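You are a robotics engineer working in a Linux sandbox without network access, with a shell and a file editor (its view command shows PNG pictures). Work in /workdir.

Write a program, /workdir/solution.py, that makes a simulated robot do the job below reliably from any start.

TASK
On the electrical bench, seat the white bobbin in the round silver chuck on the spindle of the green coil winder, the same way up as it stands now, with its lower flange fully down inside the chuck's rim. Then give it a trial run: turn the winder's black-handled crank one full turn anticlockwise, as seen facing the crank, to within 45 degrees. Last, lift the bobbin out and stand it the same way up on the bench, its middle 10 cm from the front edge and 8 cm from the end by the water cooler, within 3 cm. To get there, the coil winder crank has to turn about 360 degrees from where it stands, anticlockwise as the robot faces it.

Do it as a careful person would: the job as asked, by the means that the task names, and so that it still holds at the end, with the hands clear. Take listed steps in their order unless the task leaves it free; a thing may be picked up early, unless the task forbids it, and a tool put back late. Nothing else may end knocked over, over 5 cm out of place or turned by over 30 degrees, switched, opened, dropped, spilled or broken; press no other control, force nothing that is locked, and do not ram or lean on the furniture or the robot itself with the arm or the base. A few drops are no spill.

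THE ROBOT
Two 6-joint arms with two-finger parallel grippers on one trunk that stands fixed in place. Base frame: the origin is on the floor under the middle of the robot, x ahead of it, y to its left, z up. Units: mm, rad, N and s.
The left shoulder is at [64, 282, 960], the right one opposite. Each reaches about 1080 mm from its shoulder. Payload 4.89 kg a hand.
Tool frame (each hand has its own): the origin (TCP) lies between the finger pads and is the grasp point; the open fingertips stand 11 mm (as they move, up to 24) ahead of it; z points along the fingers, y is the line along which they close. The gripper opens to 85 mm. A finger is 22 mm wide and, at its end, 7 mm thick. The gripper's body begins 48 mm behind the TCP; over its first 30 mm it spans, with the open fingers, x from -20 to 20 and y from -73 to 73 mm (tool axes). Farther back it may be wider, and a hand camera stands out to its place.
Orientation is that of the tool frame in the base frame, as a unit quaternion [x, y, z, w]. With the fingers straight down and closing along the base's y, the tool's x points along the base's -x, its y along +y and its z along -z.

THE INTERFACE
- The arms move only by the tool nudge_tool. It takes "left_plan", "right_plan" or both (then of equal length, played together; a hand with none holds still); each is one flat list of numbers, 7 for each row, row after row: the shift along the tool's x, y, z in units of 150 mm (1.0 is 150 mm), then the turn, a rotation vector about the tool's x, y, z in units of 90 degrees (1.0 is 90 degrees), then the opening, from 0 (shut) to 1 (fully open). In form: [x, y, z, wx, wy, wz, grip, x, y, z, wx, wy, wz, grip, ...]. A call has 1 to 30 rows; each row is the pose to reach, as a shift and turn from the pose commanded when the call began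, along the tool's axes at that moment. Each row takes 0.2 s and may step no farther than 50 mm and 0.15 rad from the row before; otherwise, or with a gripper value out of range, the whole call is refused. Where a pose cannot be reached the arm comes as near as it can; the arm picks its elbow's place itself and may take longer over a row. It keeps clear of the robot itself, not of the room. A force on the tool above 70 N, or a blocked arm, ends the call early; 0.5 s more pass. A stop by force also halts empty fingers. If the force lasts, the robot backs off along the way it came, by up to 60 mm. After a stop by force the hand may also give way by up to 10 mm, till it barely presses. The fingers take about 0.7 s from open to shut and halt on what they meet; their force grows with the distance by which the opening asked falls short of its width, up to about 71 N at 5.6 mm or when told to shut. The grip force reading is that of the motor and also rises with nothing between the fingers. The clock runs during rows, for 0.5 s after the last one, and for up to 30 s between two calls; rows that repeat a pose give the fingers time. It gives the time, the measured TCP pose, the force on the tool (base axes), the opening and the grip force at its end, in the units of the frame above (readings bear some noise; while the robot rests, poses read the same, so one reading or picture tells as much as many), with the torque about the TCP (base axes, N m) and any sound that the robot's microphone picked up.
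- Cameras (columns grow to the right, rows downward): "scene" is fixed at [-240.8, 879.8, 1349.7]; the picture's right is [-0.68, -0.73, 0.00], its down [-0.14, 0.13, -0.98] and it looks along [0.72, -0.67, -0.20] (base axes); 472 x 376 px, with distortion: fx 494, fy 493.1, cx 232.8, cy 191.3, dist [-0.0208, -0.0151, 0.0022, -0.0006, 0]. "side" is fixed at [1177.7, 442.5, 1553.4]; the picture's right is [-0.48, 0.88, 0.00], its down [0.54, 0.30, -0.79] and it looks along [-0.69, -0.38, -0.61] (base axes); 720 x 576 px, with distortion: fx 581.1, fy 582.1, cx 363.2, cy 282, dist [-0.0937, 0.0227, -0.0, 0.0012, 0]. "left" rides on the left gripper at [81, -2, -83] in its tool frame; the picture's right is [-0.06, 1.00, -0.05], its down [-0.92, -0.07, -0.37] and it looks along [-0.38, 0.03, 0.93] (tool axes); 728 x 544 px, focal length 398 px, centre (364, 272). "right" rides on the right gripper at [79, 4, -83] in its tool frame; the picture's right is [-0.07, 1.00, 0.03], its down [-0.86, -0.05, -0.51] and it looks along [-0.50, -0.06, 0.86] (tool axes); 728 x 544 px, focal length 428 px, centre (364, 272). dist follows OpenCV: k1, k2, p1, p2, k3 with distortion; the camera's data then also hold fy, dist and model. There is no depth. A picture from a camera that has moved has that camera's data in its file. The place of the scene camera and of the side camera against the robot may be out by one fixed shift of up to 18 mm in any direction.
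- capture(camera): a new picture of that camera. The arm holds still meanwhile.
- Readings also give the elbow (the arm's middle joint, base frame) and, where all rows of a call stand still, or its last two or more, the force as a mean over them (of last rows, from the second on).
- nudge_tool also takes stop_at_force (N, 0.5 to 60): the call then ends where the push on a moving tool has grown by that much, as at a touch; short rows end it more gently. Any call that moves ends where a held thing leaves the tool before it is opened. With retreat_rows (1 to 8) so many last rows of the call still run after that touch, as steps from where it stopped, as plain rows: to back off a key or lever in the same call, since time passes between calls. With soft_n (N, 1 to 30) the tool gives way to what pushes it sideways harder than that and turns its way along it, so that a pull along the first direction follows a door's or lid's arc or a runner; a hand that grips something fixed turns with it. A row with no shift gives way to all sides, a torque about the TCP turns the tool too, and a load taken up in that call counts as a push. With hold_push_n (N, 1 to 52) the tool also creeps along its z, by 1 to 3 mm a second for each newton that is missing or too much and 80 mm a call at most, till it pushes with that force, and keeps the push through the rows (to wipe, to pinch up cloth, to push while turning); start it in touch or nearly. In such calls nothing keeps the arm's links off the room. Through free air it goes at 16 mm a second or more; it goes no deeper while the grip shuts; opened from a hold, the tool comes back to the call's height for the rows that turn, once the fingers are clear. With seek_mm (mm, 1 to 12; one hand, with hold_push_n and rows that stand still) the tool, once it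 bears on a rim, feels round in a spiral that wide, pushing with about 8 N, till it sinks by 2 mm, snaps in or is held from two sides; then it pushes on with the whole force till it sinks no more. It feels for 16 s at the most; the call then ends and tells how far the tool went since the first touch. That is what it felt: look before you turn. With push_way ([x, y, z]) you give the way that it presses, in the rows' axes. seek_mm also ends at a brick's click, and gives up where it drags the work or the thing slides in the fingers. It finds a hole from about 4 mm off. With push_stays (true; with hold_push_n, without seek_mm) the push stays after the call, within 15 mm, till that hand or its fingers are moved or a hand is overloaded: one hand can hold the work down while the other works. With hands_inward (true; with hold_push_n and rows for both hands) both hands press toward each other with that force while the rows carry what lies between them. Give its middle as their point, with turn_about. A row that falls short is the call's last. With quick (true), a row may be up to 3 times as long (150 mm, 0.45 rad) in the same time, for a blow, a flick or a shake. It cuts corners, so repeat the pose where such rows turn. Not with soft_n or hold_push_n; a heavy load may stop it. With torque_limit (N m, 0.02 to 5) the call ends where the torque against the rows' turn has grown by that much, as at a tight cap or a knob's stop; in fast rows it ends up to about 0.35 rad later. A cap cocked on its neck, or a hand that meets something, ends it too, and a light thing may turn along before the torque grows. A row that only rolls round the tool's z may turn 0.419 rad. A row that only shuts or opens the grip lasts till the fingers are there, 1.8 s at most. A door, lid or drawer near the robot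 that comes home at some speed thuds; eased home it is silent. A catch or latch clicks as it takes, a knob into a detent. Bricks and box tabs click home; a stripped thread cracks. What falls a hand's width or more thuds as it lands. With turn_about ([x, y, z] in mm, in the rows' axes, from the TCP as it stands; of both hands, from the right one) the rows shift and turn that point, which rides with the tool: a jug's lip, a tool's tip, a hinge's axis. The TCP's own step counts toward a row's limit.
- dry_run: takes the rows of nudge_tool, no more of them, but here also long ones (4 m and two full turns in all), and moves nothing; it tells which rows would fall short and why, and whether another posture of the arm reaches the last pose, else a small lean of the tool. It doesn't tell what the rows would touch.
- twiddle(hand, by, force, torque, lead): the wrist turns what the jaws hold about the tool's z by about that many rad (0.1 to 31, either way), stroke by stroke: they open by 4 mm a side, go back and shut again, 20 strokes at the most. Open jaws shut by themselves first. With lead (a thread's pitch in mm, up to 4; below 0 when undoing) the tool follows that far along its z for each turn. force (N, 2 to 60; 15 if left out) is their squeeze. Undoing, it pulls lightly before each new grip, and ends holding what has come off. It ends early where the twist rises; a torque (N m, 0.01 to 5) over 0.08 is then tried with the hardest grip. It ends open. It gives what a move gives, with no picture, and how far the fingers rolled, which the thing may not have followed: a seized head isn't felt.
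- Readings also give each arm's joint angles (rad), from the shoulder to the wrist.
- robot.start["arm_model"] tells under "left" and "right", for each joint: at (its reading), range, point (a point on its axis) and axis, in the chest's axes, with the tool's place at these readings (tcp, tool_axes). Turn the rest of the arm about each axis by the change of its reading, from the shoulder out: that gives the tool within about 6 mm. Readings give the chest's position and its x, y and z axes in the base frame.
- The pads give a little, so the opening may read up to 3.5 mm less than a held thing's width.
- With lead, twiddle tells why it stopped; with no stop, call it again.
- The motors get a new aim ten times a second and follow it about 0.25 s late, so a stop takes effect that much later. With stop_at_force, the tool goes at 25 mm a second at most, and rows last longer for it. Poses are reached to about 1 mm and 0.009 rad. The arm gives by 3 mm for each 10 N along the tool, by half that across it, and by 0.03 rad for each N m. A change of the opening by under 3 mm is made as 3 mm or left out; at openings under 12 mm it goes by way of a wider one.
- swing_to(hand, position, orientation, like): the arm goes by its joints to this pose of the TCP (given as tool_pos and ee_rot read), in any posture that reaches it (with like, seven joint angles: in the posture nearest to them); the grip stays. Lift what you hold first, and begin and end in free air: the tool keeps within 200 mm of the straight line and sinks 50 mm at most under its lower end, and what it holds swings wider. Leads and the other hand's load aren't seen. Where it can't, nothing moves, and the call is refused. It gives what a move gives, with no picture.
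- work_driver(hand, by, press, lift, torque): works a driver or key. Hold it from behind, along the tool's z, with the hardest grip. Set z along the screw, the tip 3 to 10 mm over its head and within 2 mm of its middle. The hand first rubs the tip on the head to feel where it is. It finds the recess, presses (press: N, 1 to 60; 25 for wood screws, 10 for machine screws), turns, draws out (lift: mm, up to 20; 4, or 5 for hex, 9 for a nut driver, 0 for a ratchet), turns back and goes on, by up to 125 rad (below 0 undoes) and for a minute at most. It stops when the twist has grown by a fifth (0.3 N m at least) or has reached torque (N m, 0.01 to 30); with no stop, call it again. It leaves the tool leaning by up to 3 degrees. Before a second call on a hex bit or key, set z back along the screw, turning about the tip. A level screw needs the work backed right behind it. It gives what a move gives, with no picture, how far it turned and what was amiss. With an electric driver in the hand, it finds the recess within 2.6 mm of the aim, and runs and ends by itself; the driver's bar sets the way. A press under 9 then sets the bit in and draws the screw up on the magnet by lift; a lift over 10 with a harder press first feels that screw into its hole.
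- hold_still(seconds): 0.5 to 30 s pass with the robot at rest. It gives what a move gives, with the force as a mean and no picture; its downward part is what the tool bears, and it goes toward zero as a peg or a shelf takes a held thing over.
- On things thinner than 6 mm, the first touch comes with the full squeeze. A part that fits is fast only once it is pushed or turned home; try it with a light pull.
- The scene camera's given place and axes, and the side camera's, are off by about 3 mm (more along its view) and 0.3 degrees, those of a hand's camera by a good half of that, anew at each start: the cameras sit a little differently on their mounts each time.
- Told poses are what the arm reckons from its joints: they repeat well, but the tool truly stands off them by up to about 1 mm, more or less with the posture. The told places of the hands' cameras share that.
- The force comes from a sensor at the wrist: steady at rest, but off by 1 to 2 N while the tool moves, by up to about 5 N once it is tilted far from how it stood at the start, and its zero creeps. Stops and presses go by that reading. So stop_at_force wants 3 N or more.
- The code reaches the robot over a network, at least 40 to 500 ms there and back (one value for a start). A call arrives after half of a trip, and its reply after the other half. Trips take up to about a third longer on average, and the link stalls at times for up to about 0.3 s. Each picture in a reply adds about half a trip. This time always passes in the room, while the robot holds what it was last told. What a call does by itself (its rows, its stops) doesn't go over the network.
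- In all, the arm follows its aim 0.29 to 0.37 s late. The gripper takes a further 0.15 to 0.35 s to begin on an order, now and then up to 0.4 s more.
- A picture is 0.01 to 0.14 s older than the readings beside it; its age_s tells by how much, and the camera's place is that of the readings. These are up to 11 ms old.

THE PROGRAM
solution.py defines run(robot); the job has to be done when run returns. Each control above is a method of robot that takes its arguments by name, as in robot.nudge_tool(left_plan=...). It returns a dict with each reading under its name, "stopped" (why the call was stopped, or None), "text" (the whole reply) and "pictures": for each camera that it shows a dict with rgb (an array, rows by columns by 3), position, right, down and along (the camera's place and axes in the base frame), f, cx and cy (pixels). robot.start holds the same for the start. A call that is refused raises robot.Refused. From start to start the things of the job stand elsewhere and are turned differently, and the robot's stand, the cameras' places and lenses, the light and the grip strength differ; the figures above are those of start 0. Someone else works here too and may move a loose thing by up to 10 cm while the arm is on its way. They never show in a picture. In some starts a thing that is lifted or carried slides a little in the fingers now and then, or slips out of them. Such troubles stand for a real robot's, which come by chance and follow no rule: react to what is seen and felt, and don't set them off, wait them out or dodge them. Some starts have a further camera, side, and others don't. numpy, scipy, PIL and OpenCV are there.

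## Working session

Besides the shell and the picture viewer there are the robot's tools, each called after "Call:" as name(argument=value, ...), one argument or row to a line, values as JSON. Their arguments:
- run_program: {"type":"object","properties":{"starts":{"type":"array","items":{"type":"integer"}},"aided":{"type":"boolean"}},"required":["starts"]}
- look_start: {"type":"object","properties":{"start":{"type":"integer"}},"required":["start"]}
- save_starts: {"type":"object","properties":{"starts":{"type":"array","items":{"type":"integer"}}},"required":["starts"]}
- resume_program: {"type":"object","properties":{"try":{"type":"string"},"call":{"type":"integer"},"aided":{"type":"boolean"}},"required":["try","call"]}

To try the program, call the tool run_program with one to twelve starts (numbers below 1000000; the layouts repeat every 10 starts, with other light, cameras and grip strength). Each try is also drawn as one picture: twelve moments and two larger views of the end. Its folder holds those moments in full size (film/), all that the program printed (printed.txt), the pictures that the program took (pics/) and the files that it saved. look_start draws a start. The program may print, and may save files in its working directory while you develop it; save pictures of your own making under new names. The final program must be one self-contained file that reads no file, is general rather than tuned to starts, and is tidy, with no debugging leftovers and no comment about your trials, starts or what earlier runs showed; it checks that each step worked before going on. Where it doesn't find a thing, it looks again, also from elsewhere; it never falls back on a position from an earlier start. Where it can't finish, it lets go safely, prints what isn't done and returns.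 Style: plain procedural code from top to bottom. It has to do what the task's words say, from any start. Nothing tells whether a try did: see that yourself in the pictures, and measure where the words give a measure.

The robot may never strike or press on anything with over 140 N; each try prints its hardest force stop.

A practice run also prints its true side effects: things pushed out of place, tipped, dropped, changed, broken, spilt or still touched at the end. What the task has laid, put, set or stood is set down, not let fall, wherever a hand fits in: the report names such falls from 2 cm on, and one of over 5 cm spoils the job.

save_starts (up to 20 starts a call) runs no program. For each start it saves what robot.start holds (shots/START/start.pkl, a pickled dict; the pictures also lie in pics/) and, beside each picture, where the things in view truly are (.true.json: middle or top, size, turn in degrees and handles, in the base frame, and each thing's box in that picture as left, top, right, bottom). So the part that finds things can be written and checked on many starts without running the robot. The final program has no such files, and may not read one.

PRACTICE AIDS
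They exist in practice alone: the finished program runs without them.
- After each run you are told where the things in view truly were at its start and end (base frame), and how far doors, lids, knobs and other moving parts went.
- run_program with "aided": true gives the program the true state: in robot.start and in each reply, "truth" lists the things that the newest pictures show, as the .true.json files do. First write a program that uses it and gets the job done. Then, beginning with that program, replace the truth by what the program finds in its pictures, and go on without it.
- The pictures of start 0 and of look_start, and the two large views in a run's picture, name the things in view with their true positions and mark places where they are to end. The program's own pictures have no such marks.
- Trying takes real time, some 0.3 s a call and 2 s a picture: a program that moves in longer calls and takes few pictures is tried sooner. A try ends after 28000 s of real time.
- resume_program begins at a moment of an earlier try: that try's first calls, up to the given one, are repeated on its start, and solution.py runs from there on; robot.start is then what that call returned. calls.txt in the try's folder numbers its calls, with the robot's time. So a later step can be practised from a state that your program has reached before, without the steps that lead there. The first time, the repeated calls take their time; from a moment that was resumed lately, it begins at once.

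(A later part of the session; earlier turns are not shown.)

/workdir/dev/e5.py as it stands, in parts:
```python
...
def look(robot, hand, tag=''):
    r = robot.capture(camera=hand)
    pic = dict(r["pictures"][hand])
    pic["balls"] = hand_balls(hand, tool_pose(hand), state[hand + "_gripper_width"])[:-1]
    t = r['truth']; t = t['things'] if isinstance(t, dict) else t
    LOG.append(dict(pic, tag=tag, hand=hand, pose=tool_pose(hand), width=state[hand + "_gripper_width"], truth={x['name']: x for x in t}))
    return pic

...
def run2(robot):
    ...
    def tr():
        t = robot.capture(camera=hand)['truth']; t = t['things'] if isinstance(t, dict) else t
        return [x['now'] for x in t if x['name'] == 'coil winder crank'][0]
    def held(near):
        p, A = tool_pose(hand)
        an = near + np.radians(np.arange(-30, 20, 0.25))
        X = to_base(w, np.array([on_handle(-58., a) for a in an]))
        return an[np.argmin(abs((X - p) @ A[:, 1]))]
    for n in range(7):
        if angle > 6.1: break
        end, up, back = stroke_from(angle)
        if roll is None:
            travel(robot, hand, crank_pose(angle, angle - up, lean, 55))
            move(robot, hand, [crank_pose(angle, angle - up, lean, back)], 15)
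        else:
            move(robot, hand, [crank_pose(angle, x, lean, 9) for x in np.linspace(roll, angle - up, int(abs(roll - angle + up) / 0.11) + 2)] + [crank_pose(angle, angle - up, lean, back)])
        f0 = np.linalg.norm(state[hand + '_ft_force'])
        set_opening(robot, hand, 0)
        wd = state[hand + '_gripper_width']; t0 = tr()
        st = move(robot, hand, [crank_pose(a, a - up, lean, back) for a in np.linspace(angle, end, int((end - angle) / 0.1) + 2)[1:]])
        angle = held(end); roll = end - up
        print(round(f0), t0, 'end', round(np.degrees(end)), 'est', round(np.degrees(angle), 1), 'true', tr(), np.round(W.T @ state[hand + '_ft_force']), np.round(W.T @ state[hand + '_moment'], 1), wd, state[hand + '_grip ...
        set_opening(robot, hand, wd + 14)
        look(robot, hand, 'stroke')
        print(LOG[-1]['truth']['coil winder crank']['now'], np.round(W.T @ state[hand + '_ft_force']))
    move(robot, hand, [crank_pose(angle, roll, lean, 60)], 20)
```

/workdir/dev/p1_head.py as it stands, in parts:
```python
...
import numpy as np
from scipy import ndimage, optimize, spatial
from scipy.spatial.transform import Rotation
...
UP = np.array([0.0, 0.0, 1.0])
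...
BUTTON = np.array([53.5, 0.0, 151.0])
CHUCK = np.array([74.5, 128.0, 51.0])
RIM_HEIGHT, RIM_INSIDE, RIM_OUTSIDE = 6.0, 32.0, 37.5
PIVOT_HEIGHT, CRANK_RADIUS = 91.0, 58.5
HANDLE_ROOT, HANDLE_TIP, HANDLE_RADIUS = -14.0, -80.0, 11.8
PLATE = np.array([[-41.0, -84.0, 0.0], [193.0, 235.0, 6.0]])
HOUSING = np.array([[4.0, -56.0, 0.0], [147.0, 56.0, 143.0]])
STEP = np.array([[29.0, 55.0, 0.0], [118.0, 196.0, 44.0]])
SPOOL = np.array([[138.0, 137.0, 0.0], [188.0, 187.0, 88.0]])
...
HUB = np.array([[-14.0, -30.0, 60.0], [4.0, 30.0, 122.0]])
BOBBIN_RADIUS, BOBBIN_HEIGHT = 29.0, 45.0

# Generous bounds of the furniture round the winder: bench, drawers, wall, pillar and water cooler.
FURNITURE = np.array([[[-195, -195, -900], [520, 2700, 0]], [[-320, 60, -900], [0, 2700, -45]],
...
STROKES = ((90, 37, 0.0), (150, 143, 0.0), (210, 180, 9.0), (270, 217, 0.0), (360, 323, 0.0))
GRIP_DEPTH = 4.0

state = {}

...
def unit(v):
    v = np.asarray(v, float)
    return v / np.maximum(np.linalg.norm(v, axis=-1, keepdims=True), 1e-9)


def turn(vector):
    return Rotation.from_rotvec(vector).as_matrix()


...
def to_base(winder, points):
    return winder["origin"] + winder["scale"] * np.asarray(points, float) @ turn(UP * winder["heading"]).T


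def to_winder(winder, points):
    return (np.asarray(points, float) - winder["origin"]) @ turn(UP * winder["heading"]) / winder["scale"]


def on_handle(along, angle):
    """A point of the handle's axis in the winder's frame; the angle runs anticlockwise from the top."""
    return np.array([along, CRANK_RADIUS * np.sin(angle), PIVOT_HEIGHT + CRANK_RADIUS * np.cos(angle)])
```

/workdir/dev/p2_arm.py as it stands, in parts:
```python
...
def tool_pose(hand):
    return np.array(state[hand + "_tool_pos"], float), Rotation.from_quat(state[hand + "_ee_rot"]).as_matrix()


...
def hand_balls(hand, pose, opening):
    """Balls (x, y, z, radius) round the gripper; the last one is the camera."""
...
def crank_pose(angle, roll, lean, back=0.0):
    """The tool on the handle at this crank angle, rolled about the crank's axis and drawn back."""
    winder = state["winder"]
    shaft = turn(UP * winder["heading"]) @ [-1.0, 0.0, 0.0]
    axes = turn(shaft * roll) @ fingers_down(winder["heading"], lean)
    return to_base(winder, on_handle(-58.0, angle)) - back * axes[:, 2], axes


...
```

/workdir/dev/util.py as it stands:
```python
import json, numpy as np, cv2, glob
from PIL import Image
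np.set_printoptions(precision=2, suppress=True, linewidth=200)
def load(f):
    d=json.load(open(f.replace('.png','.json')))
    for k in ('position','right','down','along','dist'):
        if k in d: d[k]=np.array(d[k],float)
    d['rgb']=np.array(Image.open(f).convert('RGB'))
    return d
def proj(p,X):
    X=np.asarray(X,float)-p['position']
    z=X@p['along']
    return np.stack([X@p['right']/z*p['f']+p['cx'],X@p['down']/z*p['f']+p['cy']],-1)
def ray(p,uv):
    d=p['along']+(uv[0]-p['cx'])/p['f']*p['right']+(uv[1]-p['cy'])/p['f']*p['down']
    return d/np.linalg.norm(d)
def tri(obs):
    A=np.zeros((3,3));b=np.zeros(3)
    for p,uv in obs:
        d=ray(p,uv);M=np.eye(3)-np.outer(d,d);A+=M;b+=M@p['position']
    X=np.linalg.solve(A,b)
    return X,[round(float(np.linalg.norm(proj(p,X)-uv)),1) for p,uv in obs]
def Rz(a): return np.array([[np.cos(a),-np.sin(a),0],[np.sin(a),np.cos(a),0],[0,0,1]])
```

Call:
run_program(
  starts=[29,28],
  aided=true,
)

```text
start 29: the program ran to its end; ended at 86 s after 52 calls; force stops 0; side effects: the hand isn't clear of winder crank; picture: runs/008_start29/film.png
truly, at the start (base frame, mm): coil bobbin middle [605.0, -104.0, 906.0], turned -122.0 degrees; coil winder chuck top [840.0, -70.0, 934.0], turned -96.0 degrees; coil winder crank middle [729.0, -183.0, 1001.0], turned to -0.0 degrees (shut 0.0, open 360.0); coil winder zero button middle [806.0, -191.0, 1030.0], slid to -0.0 (shut 0.0, open 4.0)
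truly, at the end (base frame, mm): coil bobbin middle [605.0, -104.0, 906.0], turned -122.0 degrees; coil winder chuck top [840.0, -70.0, 934.0], turned -96.0 degrees; coil winder crank middle [726.0, -212.0, 972.0], turned to 270.8 degrees (shut 0.0, open 360.0); coil winder zero button middle [806.0, -191.0, 1030.0], slid to -0.0 (shut 0.0, open 4.0); coil winder spindle middle [840.0, -70.0, 931.0], turned to 1083.4 degrees (shut 0.0, open 360.0); coil winder supply spool middle [925.0, -48.0, 931.0], turned to 0.0 degrees (shut 0.0, open 360.0); cartridge fuse middle [725.0, 174.0, 920.0], turned -125.0 degrees
truly, parts that move: coil winder crank turns from 0 (shut) to 360 (open) degrees: -0 at the start, -0 to 270.8 on the way, 270.8 at the end; coil winder zero button slides from 0 (shut) to 4 (open) mm: -0 at the start, -0 to -0 on the way, -0 at the end; coil winder spindle turns from 0 (shut) to 360 (open) degrees: -0 at the start, -0 to 1083.4 on the way, 1083.4 at the end; coil winder supply spool turns from 0 (shut) to 360 (open) degrees: 0 at the start, 0 to 0 on the way, 0 at the end; electrical bench pliers drawer slides from 0 (shut) to 336 (open) mm: 0 at the start, 0 to 0 on the way, 0 at the end
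right 36.0
1 0.0 end 90 est 75.2 true 73.6 [ -5. -16.  32.] [0.3 0.4 1. ] 22.1 22.3 47.6 None 73.6 [ 0. -1.  2.]
11 73.7 end 90 est 86.2 true 84.6 [-19. -42.  24.] [0.9 0.2 0.6] 21.6 21.6 47.4 None 84.7 [ 0. -1.  2.]
2 84.7 end 150 est 126.3 true 127.2 [14. 49.  6.] [-0.4  0.3  0. ] 23.3 22.1 48.1 None 127.3 [-0.  0.  0.]
23 127.6 end 150 est 151.0 true 151.9 [-33.  35.  11.] [0.  0.1 0. ] 22.1 22.1 47.4 None 151.9 [-0.  1.  0.]
24 154.3 end 210 est 210.5 true 211.5 [33. 36.  0.] [ 0.5 -0.   0.5] 22.3 22.3 47.5 None 211.5 [-0. -0.  1.]
12 211.6 end 270 est 257.2 true 258.3 [-31.  39. -18.] [ 0.9  0.4 -0.1] 22.1 22.3 47.9 None 258.3 [ 1. -1.  1.]
25 258.5 end 270 est 267.5 true 268.8 [ 14.  37. -30.] [-0.  -0.4  0.4] 21.6 21.6 47.8 None 268.8 [ 1. -0.  1.]

start 28: the program ran to its end; ended at 69 s after 38 calls; force stops 0; side effects: none; picture: runs/008_start28/film.png
truly, at the start (base frame, mm): coil bobbin middle [613.0, 185.0, 923.0], turned -139.0 degrees; coil winder chuck top [829.0, 36.0, 951.0], turned -92.0 degrees; coil winder crank middle [723.0, -86.0, 1020.0], turned to -0.0 degrees (shut 0.0, open 360.0); cartridge fuse middle [712.0, 306.0, 939.0], turned -92.0 degrees; coil winder zero button middle [803.0, -89.0, 1049.0], slid to -0.0 (shut 0.0, open 4.0); cartridge fuse middle [714.0, 361.0, 939.0], turned -92.0 degrees
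truly, at the end (base frame, mm): coil bobbin middle [613.0, 185.0, 923.0], turned -139.0 degrees; coil winder chuck top [829.0, 36.0, 951.0], turned -92.0 degrees; coil winder crank middle [723.0, -88.0, 1020.0], turned to 357.9 degrees (shut 0.0, open 360.0); coil winder zero button middle [803.0, -89.0, 1049.0], slid to -0.0 (shut 0.0, open 4.0); coil winder spindle middle [829.0, 36.0, 949.0], turned to 1431.4 degrees (shut 0.0, open 360.0); coil winder supply spool middle [914.0, 65.0, 948.0], turned to 0.0 degrees (shut 0.0, open 360.0); cartridge fuse middle [712.0, 306.0, 939.0], turned -92.0 degrees; cartridge fuse middle [714.0, 361.0, 939.0], turned -92.0 degrees
truly, parts that move: coil winder crank turns from 0 (shut) to 360 (open) degrees: -0 at the start, -0 to 357.9 on the way, 357.9 at the end; coil winder zero button slides from 0 (shut) to 4 (open) mm: -0 at the start, -0 to -0 on the way, -0 at the end; coil winder spindle turns from 0 (shut) to 360 (open) degrees: -0 at the start, -0 to 1431.4 on the way, 1431.4 at the end; coil winder supply spool turns from 0 (shut) to 360 (open) degrees: 0 at the start, 0 to 0 on the way, 0 at the end; electrical bench pliers drawer slides from 0 (shut) to 343 (open) mm: 30.6 at the start, 30.6 to 30.6 on the way, 30.6 at the end
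left 36.0
1 0.0 end 90 est 87.2 true 86.5 [-1. -1.  3.] [ 0.3 -0.2  0. ] 22.5 22.5 41.0 None 86.6 [ 0.  0. -0.]
2 86.6 end 150 est 148.3 true 148.3 [2. 4. 3.] [ 0.2  0.2 -0. ] 22.5 22.5 41.0 None 148.3 [-0.  1.  0.]
1 148.4 end 210 est 208.8 true 208.7 [-1.  5.  0.] [ 0.4 -0.5  0.1] 22.8 22.8 41.4 None 208.7 [-0.  0. -0.]
1 208.8 end 270 est 267.8 true 267.9 [ 2.  5. -8.] [ 0.2  0.  -0.1] 22.5 22.5 40.6 None 267.9 [ 1. -0. -1.]
2 267.9 end 360 est 358.2 true 357.8 [-5. -7. -1.] [ 0.1 -0.4  0.6] 22.5 22.8 40.7 None 357.9 [ 0. -0. -1.]
```

```bash
cd /workdir/dev && python3 - <<'EOF'
s=open('e5.py').read()
s=s.replace("        angle = held(end); roll = end - up\n","""        def rep(tag):
            g = crank_pose(end, end - up, lean, back); p = tool_pose(hand)
            print(' ', tag, state['clock'], np.round(W.T @ (p[0] - g[0]), 1), np.round(W.T @ Rotation.from_matrix(p[1] @ g[1].T).as_rotvec() * 57.3, 1), np.round(W.T @ state[hand + '_ft_force']), state[hand + '_joint angles'], [l for l in state['text'].splitlines() if not l.startswith(('left', 'right', 'chest', 'clock'))])
        rep('end')
        state.update(robot.hold_still(seconds=2)); rep('still')
        angle = held(end); roll = end - up
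""").replace("        look(robot, hand, 'stroke')\n","        print(); rep('open'); look(robot, hand, 'stroke')\n").replace('range(7)','range(3)')
open('e6.py','w').write(s)
EOF
cat p1_head.py p2_arm.py e6.py > ../solution.py
```

```text
(no output)
```

Call:
run_program(
  starts=[29],
  aided=true,
)

```text
start 29: the program ran to its end; ended at 52 s after 27 calls; force stops 0; side effects: the hand isn't clear of winder crank; picture: runs/009_start29/film.png
truly, at the start (base frame, mm): coil bobbin middle [605.0, -104.0, 906.0], turned -122.0 degrees; coil winder chuck top [840.0, -70.0, 934.0], turned -96.0 degrees; coil winder crank middle [729.0, -183.0, 1001.0], turned to -0.0 degrees (shut 0.0, open 360.0); coil winder zero button middle [806.0, -191.0, 1030.0], slid to -0.0 (shut 0.0, open 4.0)
truly, at the end (base frame, mm): coil bobbin middle [605.0, -104.0, 906.0], turned -122.0 degrees; coil winder chuck top [840.0, -70.0, 934.0], turned -96.0 degrees; coil winder crank middle [731.0, -160.0, 954.0], turned to 127.0 degrees (shut 0.0, open 360.0); coil winder zero button middle [806.0, -191.0, 1030.0], slid to -0.0 (shut 0.0, open 4.0); coil winder spindle middle [840.0, -70.0, 931.0], turned to 507.9 degrees (shut 0.0, open 360.0); coil winder supply spool middle [925.0, -48.0, 931.0], turned to 0.0 degrees (shut 0.0, open 360.0); cartridge fuse middle [725.0, 174.0, 920.0], turned -125.0 degrees; cartridge fuse middle [749.0, 254.0, 920.0], turned -96.0 degrees
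truly, parts that move: coil winder crank turns from 0 (shut) to 360 (open) degrees: -0 at the start, -0 to 127 on the way, 127 at the end; coil winder zero button slides from 0 (shut) to 4 (open) mm: -0 at the start, -0 to -0 on the way, -0 at the end; coil winder spindle turns from 0 (shut) to 360 (open) degrees: -0 at the start, -0 to 507.9 on the way, 507.9 at the end; coil winder supply spool turns from 0 (shut) to 360 (open) degrees: 0 at the start, 0 to 0 on the way, 0 at the end; electrical bench pliers drawer slides from 0 (shut) to 336 (open) mm: 0 at the start, 0 to 0 on the way, 0 at the end
right 36.0
  end 14.2 [-1.1 -2.2 14.1] [ 0.3 -0.4 -0.1] [ -6. -13.  33.] [0.536, 0.648, 0.0, 1.497, 2.32, 2.625, 0.225] []
  still 16.8 [-1.  -2.2 13.6] [ 0.2 -0.3 -0.2] [ -9. -14.  32.] [0.538, 0.648, 0.0, 1.497, 2.318, 2.627, 0.227] []
1 -0.0 end 90 est 75.8 true 74.1 [ -9. -14.  32.] [ 0.2  0.4 -0.3] 22.1 22.3 47.0 None 
  open 20.3 [-1.  -2.3 13.7] [ 0.2 -0.1 -0.3] [-0. -1.  2.] [0.536, 0.644, 0.0, 1.497, 2.311, 2.625, 0.229] []
74.2 [-0. -1.  2.]
  end 26.7 [-0.1 -5.  -0.2] [ 1.  -0.1 -0. ] [-18. -41.  24.] [0.531, 0.661, 0.0, 1.513, 2.358, 2.613, 0.216] []
  still 29.3 [-0.  -5.  -0.2] [ 0.5  0.  -0.1] [-20. -41.  24.] [0.532, 0.663, 0.0, 1.51, 2.351, 2.618, 0.216] []
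10 74.3 end 90 est 86.5 true 85.0 [-20. -41.  24.] [ 0.6  0.1 -0.2] 21.6 21.6 47.4 None 
  open 32.4 [ 0.  -5.1 -0.2] [ 0.5  0.  -0.1] [ 1. -0.  1.] [0.532, 0.66, 0.0, 1.515, 2.354, 2.618, 0.215] []
85.0 [ 1. -0.  1.]
  end 43.7 [ 0.2 16.2  3.5] [0.2 0.2 0.8] [ 9. 51.  5.] [0.337, 0.504, 0.0, 1.803, 2.859, 1.906, 0.293] []
  still 46.3 [ 0.2 16.   3.3] [0.1 0.2 0.7] [ 9. 50.  5.] [0.337, 0.504, 0.0, 1.801, 2.859, 1.906, 0.293] []
2 85.1 end 150 est 126.3 true 126.9 [ 9. 50.  5.] [-0.5  0.2 -0. ] 23.3 22.1 47.4 None 
  open 49.8 [ 0.2 16.1  3.3] [0.2 0.1 0.8] [-0.  0.  0.] [0.339, 0.506, 0.0, 1.798, 2.855, 1.908, 0.297] []
127.0 [-0.  0.  0.]
```

```bash
cd /workdir && head -c 900 $(ls -d runs/*_start29 | tail -1)/printed.txt
```

```text
right 36.0
  end 14.2 [-1.1 -2.2 14.1] [ 0.3 -0.4 -0.1] [ -6. -13.  33.] [0.536, 0.648, 0.0, 1.497, 2.32, 2.625, 0.225] []
  still 16.8 [-1.  -2.2 13.6] [ 0.2 -0.3 -0.2] [ -9. -14.  32.] [0.538, 0.648, 0.0, 1.497, 2.318, 2.627, 0.227] []
1 -0.0 end 90 est 75.8 true 74.1 [ -9. -14.  32.] [ 0.2  0.4 -0.3] 22.1 22.3 47.0 None 
  open 20.3 [-1.  -2.3 13.7] [ 0.2 -0.1 -0.3] [-0. -1.  2.] [0.536, 0.644, 0.0, 1.497, 2.311, 2.625, 0.229] []
74.2 [-0. -1.  2.]
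  end 26.7 [-0.1 -5.  -0.2] [ 1.  -0.1 -0. ] [-18. -41.  24.] [0.531, 0.661, 0.0, 1.513, 2.358, 2.613, 0.216] []
  still 29.3 [-0.  -5.  -0.2] [ 0.5  0.  -0.1] [-20. -41.  24.] [0.532, 0.663, 0.0, 1.51, 2.351, 2.618, 0.216] []
10 74.3 end 90 est 86.5 true 85.0 [-20. -41.  24.] [ 0.6  0.1 -0.2] 21.6 21.6 47.4 None 
  open 32.4 [ 0.  -5.1 -0.2] [ 0.5  0.  -0.1] [ 1. -0.  1.] [0.532, 0.66, 0.0, 1.515, 2.354, 2.618, 0.215] []
85.0 [ 1. -0.  1.]
```

```bash
cd /workdir/dev && python3 - <<'EOF'
s=open('e6.py').read()
s=s.replace("        state.update(robot.hold_still(seconds=2)); rep('still')\n","""        g = crank_pose(end, end - up, lean, back); p = tool_pose(hand)
        state.update(robot.nudge_tool(**{hand + '_plan': [*map(float, p[1].T @ (p[0] - g[0]) / 150), 0, 0, 0, 0] * 3})); rep('eased')
""").replace("state[hand + '_joint angles'], [l for l in state['text'].splitlines() if not l.startswith(('left', 'right', 'chest', 'clock'))]","")
s=s.replace("        f0 = np","        print('  at', np.round(W.T @ (tool_pose(hand)[0] - crank_pose(angle, angle - up, lean, back)[0]), 1))\n        f0 = np").replace('range(3)','range(4)')
open('e6.py','w').write(s)
EOF
cat p1_head.py p2_arm.py e6.py > ../solution.py
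```

```text
(no output)
```

Call:
run_program(
  starts=[29],
  aided=true,
)

```text
start 29: the program ran to its end; ended at 50 s after 35 calls; force stops 0; side effects: none; picture: runs/010_start29/film.png
truly, at the start (base frame, mm): coil bobbin middle [605.0, -104.0, 906.0], turned -122.0 degrees; coil winder chuck top [840.0, -70.0, 934.0], turned -96.0 degrees; coil winder crank middle [729.0, -183.0, 1001.0], turned to -0.0 degrees (shut 0.0, open 360.0); coil winder zero button middle [806.0, -191.0, 1030.0], slid to -0.0 (shut 0.0, open 4.0)
truly, at the end (base frame, mm): coil bobbin middle [605.0, -104.0, 906.0], turned -122.0 degrees; coil winder chuck top [840.0, -70.0, 934.0], turned -96.0 degrees; coil winder crank middle [732.0, -155.0, 979.0], turned to 76.2 degrees (shut 0.0, open 360.0); coil winder zero button middle [806.0, -191.0, 1030.0], slid to -0.0 (shut 0.0, open 4.0); coil winder spindle middle [840.0, -70.0, 931.0], turned to 305.0 degrees (shut 0.0, open 360.0); coil winder supply spool middle [925.0, -48.0, 931.0], turned to 0.0 degrees (shut 0.0, open 360.0); cartridge fuse middle [725.0, 174.0, 920.0], turned -125.0 degrees; cartridge fuse middle [749.0, 254.0, 920.0], turned -96.0 degrees; cartridge fuse middle [754.0, 307.0, 920.0], turned -96.0 degrees; electrical bench pliers drawer middle [804.0, 244.0, 748.0], slid to 0.0 (shut 0.0, open 336.0)
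truly, parts that move: coil winder crank turns from 0 (shut) to 360 (open) degrees: -0 at the start, -0 to 76.2 on the way, 76.2 at the end; coil winder zero button slides from 0 (shut) to 4 (open) mm: -0 at the start, -0 to -0 on the way, -0 at the end; coil winder spindle turns from 0 (shut) to 360 (open) degrees: -0 at the start, -0 to 305 on the way, 305 at the end; coil winder supply spool turns from 0 (shut) to 360 (open) degrees: 0 at the start, 0 to 0 on the way, 0 at the end; electrical bench pliers drawer slides from 0 (shut) to 336 (open) mm: 0 at the start, 0 to 0 on the way, 0 at the end
right 36.0
  at [ 0.4 -0.1 -0.2]
  end 14.2 [-0.1 -2.  14.4] [ 0.2 -0.6 -0.1] [ -5. -16.  32.]
  eased 15.5 [-0.1 -2.1 14.5] [ 0.1 -0.2 -0.1] [ 1. -4.  2.]
1 0.0 end 90 est 75.0 true 73.6 [ 1. -4.  2.] [0.2 0.1 0.8] 22.1 22.3 48.4 None 
  open 18.1 [-0.1 -2.1 14.5] [ 0.2 -0.  -0.1] [ 0. -1.  2.]
73.6 [ 0. -1.  2.]
  at [-0.2  0.1  0.4]
  end 24.6 [ 1.2 -2.7 12.2] [ 0.6 -0.6  0.2] [  2. -12.  27.]
  eased 25.9 [ 1.2 -2.8 12.3] [ 0.3 -0.3  0.1] [ 0. -1.  1.]
1 73.6 end 90 est 76.5 true 75.2 [ 0. -1.  1.] [0.1 0.  0. ] 22.1 22.1 48.1 None 
  open 28.1 [ 1.2 -2.7 12.3] [ 0.2 -0.2 -0.4] [ 0. -0.  1.]
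75.2 [ 0. -0.  1.]
  at [-0.8  0.   0.2]
  end 34.5 [-0.1 -2.6 11.4] [ 0.7 -0.4  0.3] [ -3. -13.  27.]
  eased 35.9 [-0.1 -2.6 11.5] [ 0.4 -0.2  0.2] [4. 1. 1.]
1 75.2 end 90 est 77.2 true 76.0 [4. 1. 1.] [ 0.3  0.  -0.2] 22.1 22.1 47.3 None 
  open 38.1 [-0.8 -2.5 11.5] [ 0.1 -0.1  0.2] [ 1. -0.  1.]
76.0 [ 1. -0.  1.]
  at [ 0.6 -0.5  0.2]
  end 44.3 [ 0.2 -3.5 10.4] [ 0.5 -0.3  0.1] [ -3. -17.  24.]
  eased 45.6 [ 0.2 -3.5 10.5] [ 0.2 -0.1  0.3] [-1. -5.  1.]
1 76.0 end 90 est 77.5 true 76.2 [-1. -5.  1.] [ 0.5  0.2 -0. ] 22.1 22.1 47.9 None 
  open 48.3 [ 0.2 -3.6 10.5] [ 0.2 -0.1  0.3] [ 1. -1.  1.]
76.2 [ 1. -1.  1.]
```

```bash
cd /workdir/dev && cat > data.py <<'EOF'
import pickle, glob, json, numpy as np, cv2
np.set_printoptions(precision=2, suppress=True, linewidth=220)
def logs(pat='007_*'):
    for d in sorted(glob.glob('/workdir/runs/'+pat), key=lambda d:(int(d.split('start')[1])%10,d)):
        try: yield int(d.split('start')[1]), pickle.load(open(d+'/log.pkl','rb'))
        except FileNotFoundError: pass
def layout(n):
    return {x['name']:x for x in json.load(open(f'/workdir/shots/{n%10}/pics/000_left.true.json'))['things']}
def true_winder(n):
    t=layout(n);b=t['coil bobbin'];c=t['coil winder chuck'];k=t['coil winder crank']
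    d=(np.array(c['top'])-k['pivot'])[:2]
    hd=(np.arctan2(d[1],d[0])-np.arctan2(128,74.5)+np.radians(c['yaw']+90))/2
    return dict(origin=np.array([*k['pivot'][:2],b['foot_top_z'][0]]),heading=hd,scale=np.linalg.norm(d)/np.hypot(74.5,128),crank=0.)
def sheet(ims,cols,out='/workdir/pics/a.png'):
    ims=list(ims)
    while len(ims)%cols: ims.append(np.zeros_like(ims[0]))
    cv2.imwrite(out,np.vstack([np.hstack(ims[i:i+cols]) for i in range(0,len(ims),cols)])[...,::-1])
EOF
cat > v1.py <<'EOF'
from data import *
from util import proj
ims=[]
for n,L in logs():
    c=np.array(layout(n)['coil winder chuck']['top'])
    ch=[p for p in L if p['tag']=='chuck']; he=[p for p in L if p['tag']=='held']; se=[p for p in L if p['tag']=='seated']
    for p,dz,k in ((ch[2],3,48),(he[2],25,62),(se[0],25,52)):
        X=c+[0,0,dz];u=proj(p,X);r=k*p['f']/np.linalg.norm(X-p['position'])
        M=np.array([[r/150,0,u[0]-r],[0,r/150,u[1]-r]])
        ims.append(cv2.warpAffine(p['rgb'],M,(300,300),flags=cv2.WARP_INVERSE_MAP|cv2.INTER_CUBIC))
sheet(ims,6)
EOF
python3 v1.py
```

```text
(no output)
```

View /workdir/pics/a.png

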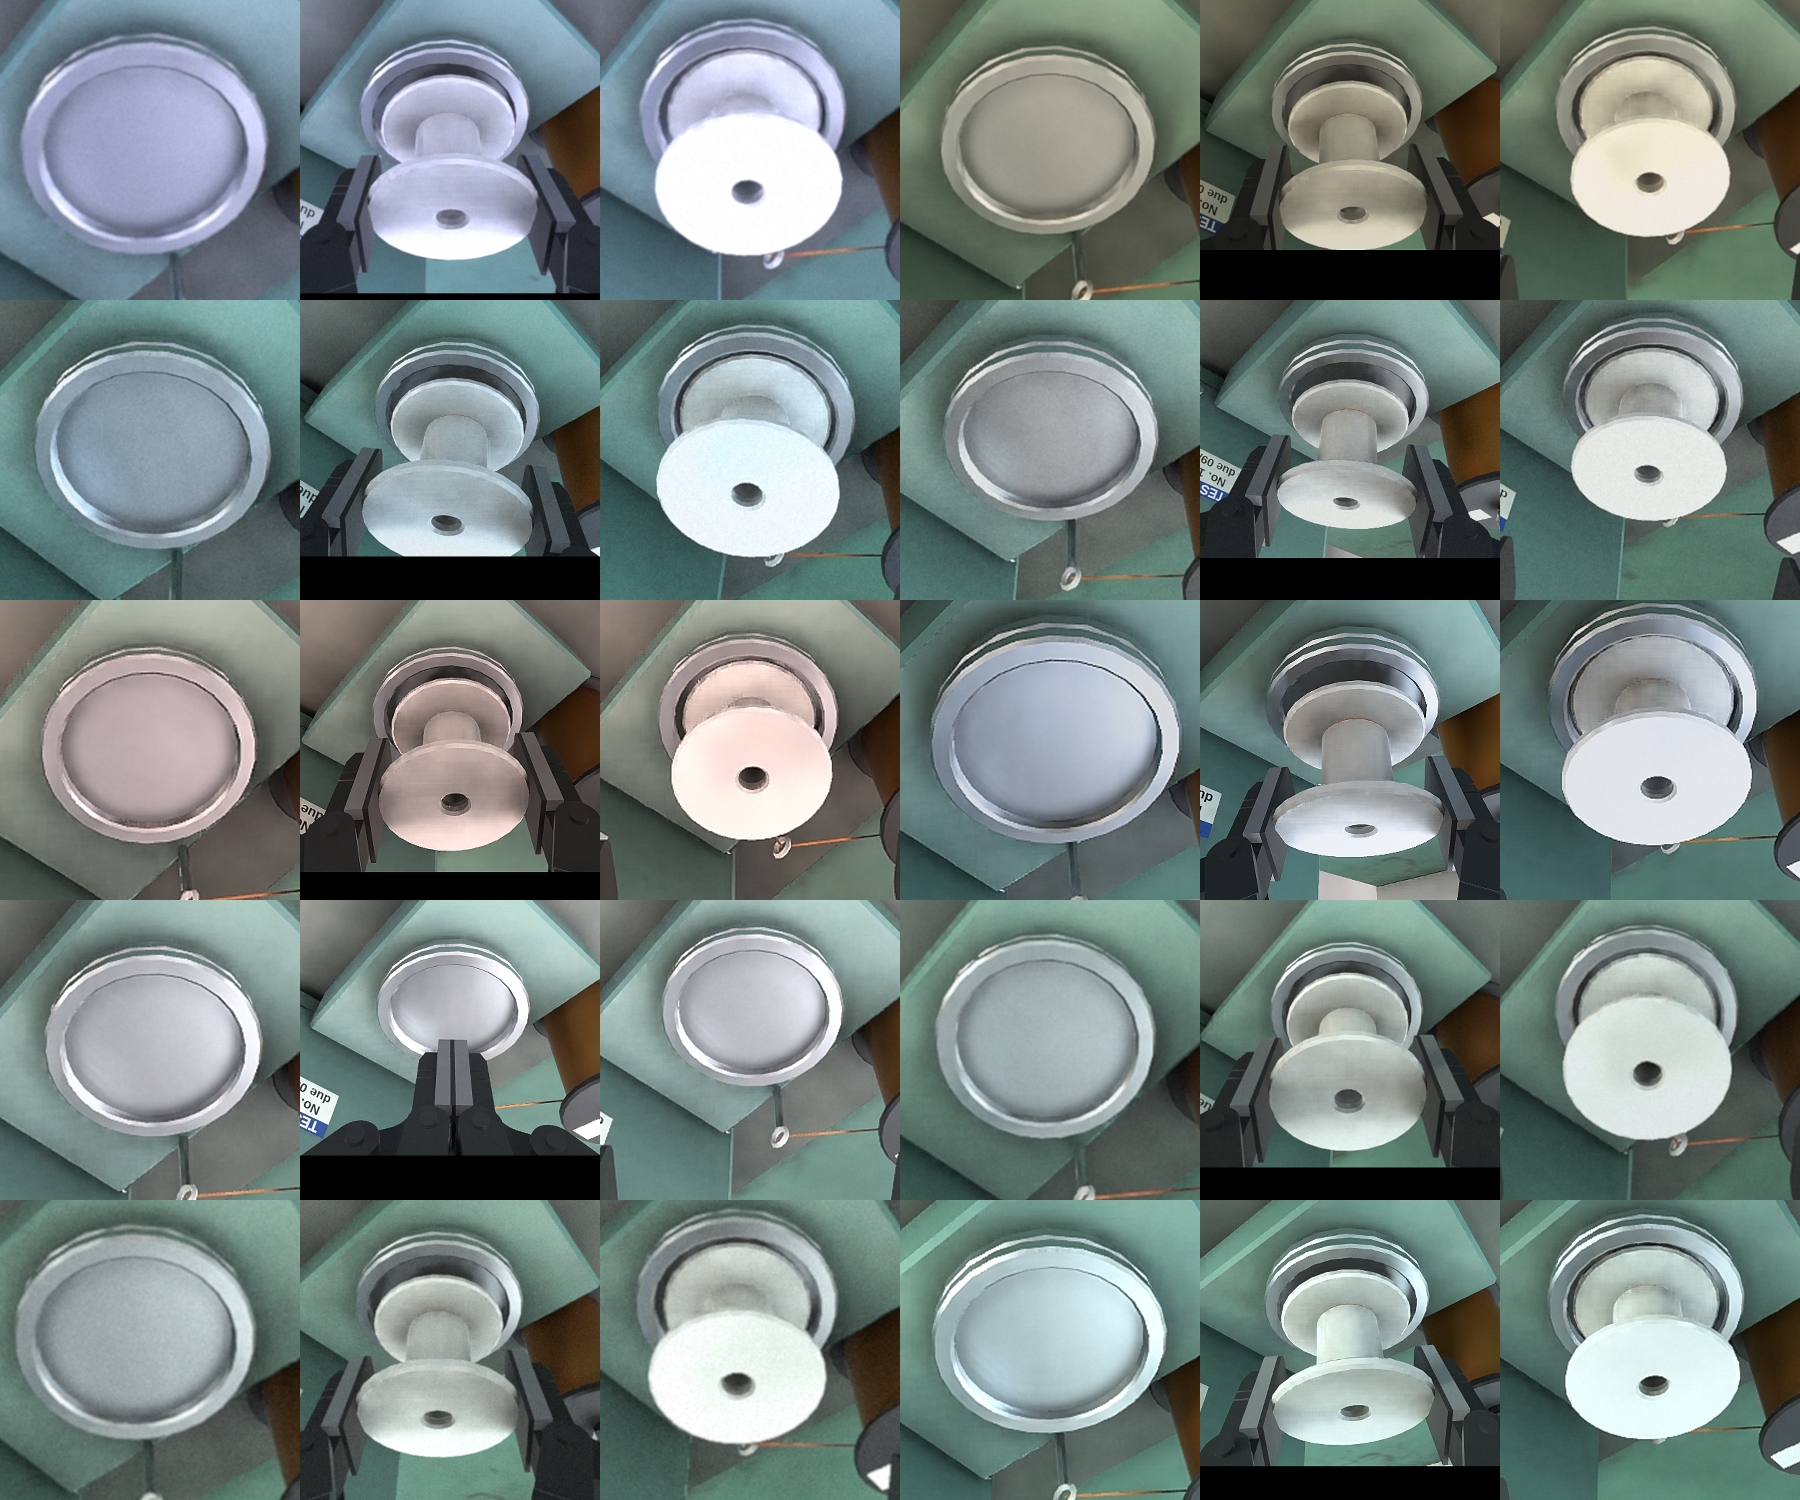

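```bash
cd /workdir/dev && python3 - <<'EOF'
s=open('p1_head.py').read()
s=s.replace("STEP = np","PANEL = np.array([[21.0, -46.0, 143.0], [131.0, 46.0, 143.0]])\nSTEP = np")
s=s.replace("BOBBIN_RADIUS, BOBBIN_HEIGHT = 29.0, 45.0\n","BOBBIN_RADIUS, BOBBIN_HEIGHT = 29.0, 45.0\nFLANGE_SHARE, HOLE_SHARE, CORE_SHARE = 0.06, 0.18, 0.46\n")
open('p1_head.py','w').write(s)
EOF
cat > p3_vis.py <<'EOF'

# ---------------------------------------------------------------- pictures

def prepare(camera, fingers=np.zeros((0, 4))):
    return {"rgb": cv2.GaussianBlur(np.asarray(camera["rgb"], np.float32), (0, 0), 0.7),
            "eye": np.asarray(camera["position"], float),
            "axes": np.array([camera["right"], camera["down"], camera["along"]], float),
            "f": camera["f"], "centre": np.array([camera["cx"], camera["cy"]]) - 0.5, "fingers": fingers}


def look(robot, hand):
    fingers = hand_balls(hand, tool_pose(hand), state[hand + "_gripper_width"])[:-4]
    return prepare(robot.capture(camera=hand)["pictures"][hand], fingers)


def project(picture, points):
    local = (points - picture["eye"]) @ picture["axes"].T
    return picture["centre"] + picture["f"] * local[..., :2] / np.maximum(local[..., 2:], 1.0)


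def sight_lines(picture, pixels):
    flat = (np.asarray(pixels, float) - picture["centre"]) / picture["f"]
    return unit(flat @ picture["axes"][:2] + picture["axes"][2])


def on_level(picture, lines, height):
    """Where these lines of sight come down to a height."""
    return picture["eye"] + lines * (height - picture["eye"][2]) / np.minimum(lines[..., 2:], -1e-3)


def colours(picture, pixels):
    where = [pixels[..., 1], pixels[..., 0]]
    return np.stack([ndimage.map_coordinates(picture["rgb"][..., k], where, order=1, mode="nearest")
                     for k in range(3)], axis=-1)


def in_view(picture, points, winder=None, boxes=(HOUSING, STEP, SPOOL)):
    """Which points are in the picture, hidden neither by the fingers nor by these parts of the winder."""
    pixels = project(picture, points)
    seen = np.all((pixels > 4) & (pixels < np.array(picture["rgb"].shape[1::-1]) - 5), axis=1)
    balls = picture["fingers"][:, :3] - picture["eye"]
    passing = (balls ** 2).sum(axis=1) - (unit(points - picture["eye"]) @ balls.T) ** 2
    seen &= np.all(passing > (picture["fingers"][:, 3] + 1.5) ** 2, axis=1)
    if winder is not None:
        local = to_winder(winder, points)
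        way = to_winder(winder, picture["eye"]) - local + 1e-6
        for box in boxes:
            low, high = (box[0] + 1 - local) / way, (box[1] - 1 - local) / way
            seen &= np.maximum(np.minimum(low, high).max(axis=1), 0) > np.maximum(low, high).min(axis=1)
    return seen


def find_edges(picture, outline, reach):
    """Looks across an outline for the strongest fall in colour.

    An outline is (points, tangents, outward directions, colour weights, usable). Returns which points
    were tried, the pixels found, the outward normals in the picture, and whether each edge is distinct.
    """
    points, tangents, outward, weights, usable = outline
    tried = np.flatnonzero(usable)
    points = points[tried]
    pixels = project(picture, points)
    along = unit(project(picture, points + tangents[tried]) - pixels)
    normals = along[:, ::-1] * [1, -1]
    normals *= np.sign(((project(picture, points + outward[tried]) - pixels) * normals).sum(axis=1))[:, None]
    shifts = np.arange(-reach - 1.5, reach + 1.6, 0.5)
    line = pixels[:, None] + shifts[:, None] * normals[:, None]
    profile = sum(colours(picture, line + k * along[:, None]) for k in (-1.2, 0, 1.2)) / 3
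    profile = (profile * np.broadcast_to(weights, (len(usable), 3))[tried, None]).sum(axis=2)
    fall = profile[:, :-4] - profile[:, 4:]
    peaks = (fall[:, 1:-1] >= fall[:, :-2]) & (fall[:, 1:-1] > fall[:, 2:])
    best = np.argmax(peaks * fall[:, 1:-1] * (1 - 0.4 * (shifts[3:-3] / reach) ** 2), axis=1) + 1
    rows = np.arange(len(tried))
    before, top, after = fall[rows, best - 1], fall[rows, best], fall[rows, best + 1]
    shift = shifts[best + 2] + 0.25 * np.clip((after - before) / np.maximum(2 * top - before - after, 1e-3), -1, 1)
    return tried, pixels + shift[:, None] * normals, normals, peaks[rows, best - 1] & (top > 5)


def fit_outline(pictures, outline_of, guess, spread, reaches):
    """Fits a shape's values to its edges in the pictures; spread says how far each may be from the guess.

    Returns the values and the share of the outline that lies on edges.
    """
    values = guess = np.array(guess, float)
    spread, share = np.array(spread, float), 0.0
    for reach in reaches:
        edges = [find_edges(picture, outline_of(values, picture), reach) for picture in pictures]
        if sum(distinct.sum() for *_, distinct in edges) < 12:
            return values, 0.0

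        def misses(trial, edges=edges):
            return np.concatenate([((project(picture, outline_of(trial, picture)[0][tried]) - pixels) * normals)
                                   .sum(axis=1)[distinct]
                                   for picture, (tried, pixels, normals, distinct) in zip(pictures, edges)])

        miss = misses(values)
        slopes = np.column_stack([(misses(values + 1e-5 * step) - miss) / 1e-5 for step in np.diag(spread)])
        slopes[np.abs(slopes).max(axis=1) > 2000] = 0
        change = np.zeros(len(values))
        for width in np.geomspace(reach, max(reach / 6, 0.5), 8):
            weighted = slopes.T / (1 + ((miss + slopes @ change) / width) ** 2) ** 2
            change = np.linalg.solve(weighted @ slopes + 2 * np.eye(len(values)),
                                     2 * (guess - values) / spread - weighted @ miss)
        values = values + change * spread
        share = (np.abs(miss + slopes @ change) < 1.5).sum() / sum(len(tried) for tried, *_ in edges)
    return values, share


def ring(count, axes=np.eye(3)):
    """Outward directions and tangents round a circle that lies across the third of these axes."""
    angles = np.arange(count) * 2 * np.pi / count
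    outward = np.outer(np.cos(angles), axes[:, 0]) + np.outer(np.sin(angles), axes[:, 1])
    return outward, np.cross(axes[:, 2], outward)


def grid(low, high, counts):
    return np.stack(np.meshgrid(*map(np.linspace, low, high, counts), indexing="ij"), axis=-1).reshape(-1, 3)


def join_outlines(parts):
    parts = [(*part[:3], np.broadcast_to(part[3], part[0].shape), part[4]) for part in parts]
    return tuple(np.concatenate(column) for column in zip(*parts))


# ---------------------------------------------------------------- finding the winder

def yellow_spots(picture):
    """The pixels of small yellow patches on a light ground, as the zero button is on its panel."""
    red, green, blue = np.moveaxis(np.log(picture["rgb"] + 12), 2, 0)
    yellow = np.minimum(red, green) - blue
    lightest = ndimage.uniform_filter(picture["rgb"].min(axis=2), 41)
    labels, count = ndimage.label((yellow - ndimage.uniform_filter(yellow, 51) > 0.25) & (green > np.log(90)))
    spots = [(x, y) for k, (y, x) in enumerate(ndimage.center_of_mass(labels > 0, labels, range(1, count + 1)), 1)
             if 20 < (labels == k).sum() < 2500]
    return sorted(spots, key=lambda spot: -lightest[int(spot[1]), int(spot[0])])[:4]


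def winder_likeness(pictures, winder):
    """How well the colours of the winder's main parts, put in this place, agree with the pictures."""
    surround = grid(PLATE[0] - [18, 18, 0], PLATE[1] + [18, 18, -6], (8, 10, 1))
    parts = [(grid(PANEL[0] + [8, 8, 0], PANEL[1] - [8, 8, 0], (10, 2, 1)), (215, 215, 215)),
             (CHUCK + UP * RIM_HEIGHT + 25 * ring(12)[0], (185, 188, 195)),
             (grid(PLATE[0] + [14, 25, 6], PLATE[1] - [14, 25, 0], (7, 9, 1)), (95, 97, 95)),
             (surround[np.any((surround < PLATE[0]) | (surround > PLATE[1]), axis=1)], (95, 150, 122)),
             (grid(SPOOL[0] + [12, 12, 88], SPOOL[1] - [12, 12, 0], (2, 2, 1)), (70, 70, 75))]
    points = to_base(winder, np.vstack([part for part, _ in parts]))
    wanted = np.log(np.vstack([np.tile(colour, (len(part), 1)) for part, colour in parts]))
    scores = []
    for picture in pictures:
        seen = in_view(picture, points, winder)
        if seen.sum() < 40:
            return 0.0
        pair = [wanted[seen], np.log(colours(picture, project(picture, points[seen])) + 5)]
        pair = [tone - 0.7 * tone.mean(axis=1, keepdims=True) for tone in pair]
        expected, found = (unit((tone - tone.mean(axis=0)).ravel()) for tone in pair)
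        scores.append(expected @ found)
    return min(scores)


def as_winder(values):
    return {"origin": values[:3], "heading": values[3], "scale": values[4]}


def rim_outline(centre, radius, picture, winder):
    outward, tangents = ring(60)
    points = centre + radius * outward
    return points, tangents, outward, PALE, in_view(picture, points, winder, (HOUSING, SPOOL))


def winder_outline(values, picture):
    """The edges of the winder's base plate, its white panel and the chuck's rim."""
    winder = as_winder(values)
    axes, eye = turn(UP * winder["heading"]), to_winder(winder, picture["eye"])
    parts = [rim_outline(to_base(winder, CHUCK + UP * RIM_HEIGHT), RIM_RADIUS * winder["scale"], picture, winder)]
    for box, weights in ((PLATE, (0.6, -1.0, 0.0)), (PANEL, PALE)):
        for across, side in ((0, 0), (0, 1), (1, 0), (1, 1)):
            sign = 2 * side - 1
            line = np.linspace(box[0], box[1], 22)[2:-2]
            line[:, across] = box[side, across]
            line[:, 2] = box[int(sign * (eye[across] - box[side, across]) < 0), 2]
            points = to_base(winder, line)
            parts.append((points, np.tile(axes[:, 1 - across], (len(line), 1)),
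                          np.tile(sign * axes[:, across], (len(line), 1)), weights, in_view(picture, points, winder)))
    return join_outlines(parts)


def spot_winder(pictures):
    """The winder's place, heading and scale from two pictures taken well apart, or None."""
    first, second = pictures
    options = []
    for a in yellow_spots(first):
        for b in yellow_spots(second):
            lines = np.array([sight_lines(first, a), sight_lines(second, b)])
            depths = np.linalg.lstsq(lines.T * [1, -1], second["eye"] - first["eye"], rcond=None)[0]
            ends = np.array([first["eye"], second["eye"]]) + lines * depths[:, None]
            if depths.min() < 100 or depths.max() > 1500 or np.linalg.norm(ends[0] - ends[1]) > 15:
                continue
            for heading in np.radians(np.arange(-120, 121, 4)):
                for scale in (0.82, 0.88, 0.94, 1.0, 1.06):
                    values = np.array([*(ends.mean(axis=0) - scale * turn(UP * heading) @ BUTTON), heading, scale])
                    options.append((winder_likeness(pictures, as_winder(values)), values))
    if not options:
        return None
    guess = max(options, key=lambda option: option[0])[1]
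    values, share = fit_outline(pictures, winder_outline, guess, [10, 10, 10, 0.06, 0.05], (12, 8, 5, 3))
    winder = as_winder(values)
    note('winder', values, share, winder_likeness(pictures, winder))
    return winder if share > 0.45 and winder_likeness(pictures, winder) > 0.6 else None


def handle_outline(winder, middle, picture):
    """The two long sides of the crank's black handle, whose middle is given in the winder's frame."""
    axis = turn(UP * winder["heading"])[:, 0]
    line = to_base(winder, middle + np.outer(np.linspace(-24, 24, 20), [1, 0, 0]))
    side = unit(np.cross(axis, line[0] - picture["eye"]))
    parts = []
    for outward in (side, -side):
        points = line + HANDLE_RADIUS * winder["scale"] * outward
        parts.append((points, np.tile(axis, (len(line), 1)), np.tile(outward, (len(line), 1)), (0.4, -1.0, 0.0),
                      in_view(picture, points, winder)))
    return join_outlines(parts)


def spot_crank(pictures, winder):
    """The crank's angle from the top, anticlockwise, or None."""
    middle = (HANDLE_ROOT + HANDLE_TIP) / 2

    def lightness(angle):
        points = to_base(winder, [on_handle(middle + along, angle + beside)
                                  for along in (-24, -12, 0, 12, 24) for beside in (-0.12, 0, 0.12)])
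        return sum(np.log(colours(picture, project(picture, points))[:, 1] + 40).mean() for picture in pictures)

    guess = min(np.radians(np.arange(-180, 180, 3)), key=lightness)
    values, share = fit_outline(pictures, lambda v, picture: handle_outline(winder, on_handle(middle, v[0]), picture),
                                [guess], [0.2], (7, 4, 3))
    note('crank', np.degrees(guess), np.degrees(values), share)
    return values[0] if share > 0.35 else None


def spot_chuck(pictures):
    """The middle of the chuck's floor, measured on its rim, or None."""
    winder = state["winder"]
    guess = [*to_base(winder, CHUCK + UP * RIM_HEIGHT), RIM_RADIUS * winder["scale"]]
    values, share = fit_outline(pictures, lambda v, picture: rim_outline(v[:3], v[3], picture, winder),
                                guess, [5, 5, 4, 0.3], (14, 8, 5, 3, 2))
    note('chuck', values, values - guess, share)
    return values[:3] - UP * RIM_HEIGHT * winder["scale"] if share > 0.65 else None

EOF
python3 - <<'EOF'
s=open('p1_head.py').read()
s=s.replace("RIM_HEIGHT, RIM_INSIDE, RIM_OUTSIDE = 6.0, 32.0, 37.5","RIM_HEIGHT, RIM_RADIUS = 5.0, 37.5").replace("GRIP_DEPTH = 4.0\n","GRIP_DEPTH = 4.0\nPALE = (0.9, -0.3, 0.3)\n").replace("ndimage, optimize, spatial","ndimage, spatial")
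open('p1_head.py','w').write(s)
EOF
cat > base.py <<'EOF'
from data import *
import time, os
for f in ('p1_head.py','p2_arm.py','p3_vis.py','p4_bob.py'):
    if os.path.exists('/workdir/dev/'+f): exec(open('/workdir/dev/'+f).read())
NOTES=[]
def note(*a): NOTES.append(a)
def P(p): return prepare(p,p['balls'][:52])
EOF
cat > t1.py <<'EOF'
from base import *
for n,L in logs():
    S=[P(p) for p in L if p['tag']=='survey'];t=time.time()
    w=spot_winder(S);T=true_winder(n);a=NOTES[-1]
    if w is None: print(n,'none',a);continue
    c=spot_crank(S,w);k=NOTES[-1]
    state['winder']=w
    ch=spot_chuck([P(p) for p in L if p['tag']=='chuck']);h=NOTES[-1]
    print(n,w['origin']-T['origin'],'%.2f %.3f sh %.2f lk %.2f'%(np.degrees(w['heading']-T['heading']),w['scale']-T['scale'],a[2],a[3]),'crank %.0f %.1f %.2f'%(k[1],k[2][0],k[3]),'chuck',h[1][:3]-layout(n)['coil winder chuck']['top'],'%.2f %.2f t %.1f'%(h[1][3]/T['scale'],h[3],time.time()-t))
EOF
python3 t1.py
```

```text
20 [-1.89 -1.4   2.87] -0.46 -0.003 sh 0.79 lk 0.83 crank -3 -0.5 0.97 chuck [-1.21 -2.16  9.  ] 37.71 0.93 t 0.9
21 [-0.78 -0.38  0.33] -0.38 -0.002 sh 0.86 lk 0.88 crank -3 -0.7 1.00 chuck [-0.86  0.88  6.18] 37.82 0.92 t 0.6
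22 [ 1.9  -1.52 -0.73] 0.23 -0.000 sh 0.74 lk 0.81 crank -9 -9.7 0.30 chuck [ 0.96 -0.47  7.31] 37.83 0.95 t 1.0
23 none ('winder', array([ 497.98, -224.04,  988.4 ,   -0.26,    1.07]), np.float64(0.14096916299559473), np.float64(0.2311890345971442))
24 [-0.16 -0.35  0.03] -0.97 -0.006 sh 0.93 lk 0.88 crank -3 -1.2 1.00 chuck [ 0.75 -0.63  5.5 ] 37.46 0.98 t 0.9
25 [ 7.66 -1.69 -6.27] 0.29 0.016 sh 0.74 lk 0.79 crank -9 -9.2 0.40 chuck [0.48 1.95 7.26] 38.34 0.91 t 0.9
36 none ('winder', array([ 531.14,  205.  , 1100.54,   -2.07,    0.91]), np.float64(0.15606936416184972), 0.0)
27 [-3.28 -0.26 -1.13] -0.40 -0.003 sh 0.88 lk 0.89 crank 0 -0.5 1.00 chuck [-2.85  0.93  6.54] 37.65 0.97 t 0.9
28 [-7.86 -1.4   2.36] -0.53 -0.009 sh 0.97 lk 0.90 crank -3 -0.5 0.90 chuck [-5.77 -1.34  8.04] 37.51 0.86 t 1.1
29 [ 3.7  -1.62 -4.77] -0.00 0.001 sh 0.85 lk 0.88 crank -3 -0.4 0.95 chuck [0.07 0.01 4.52] 37.92 0.94 t 0.6
```

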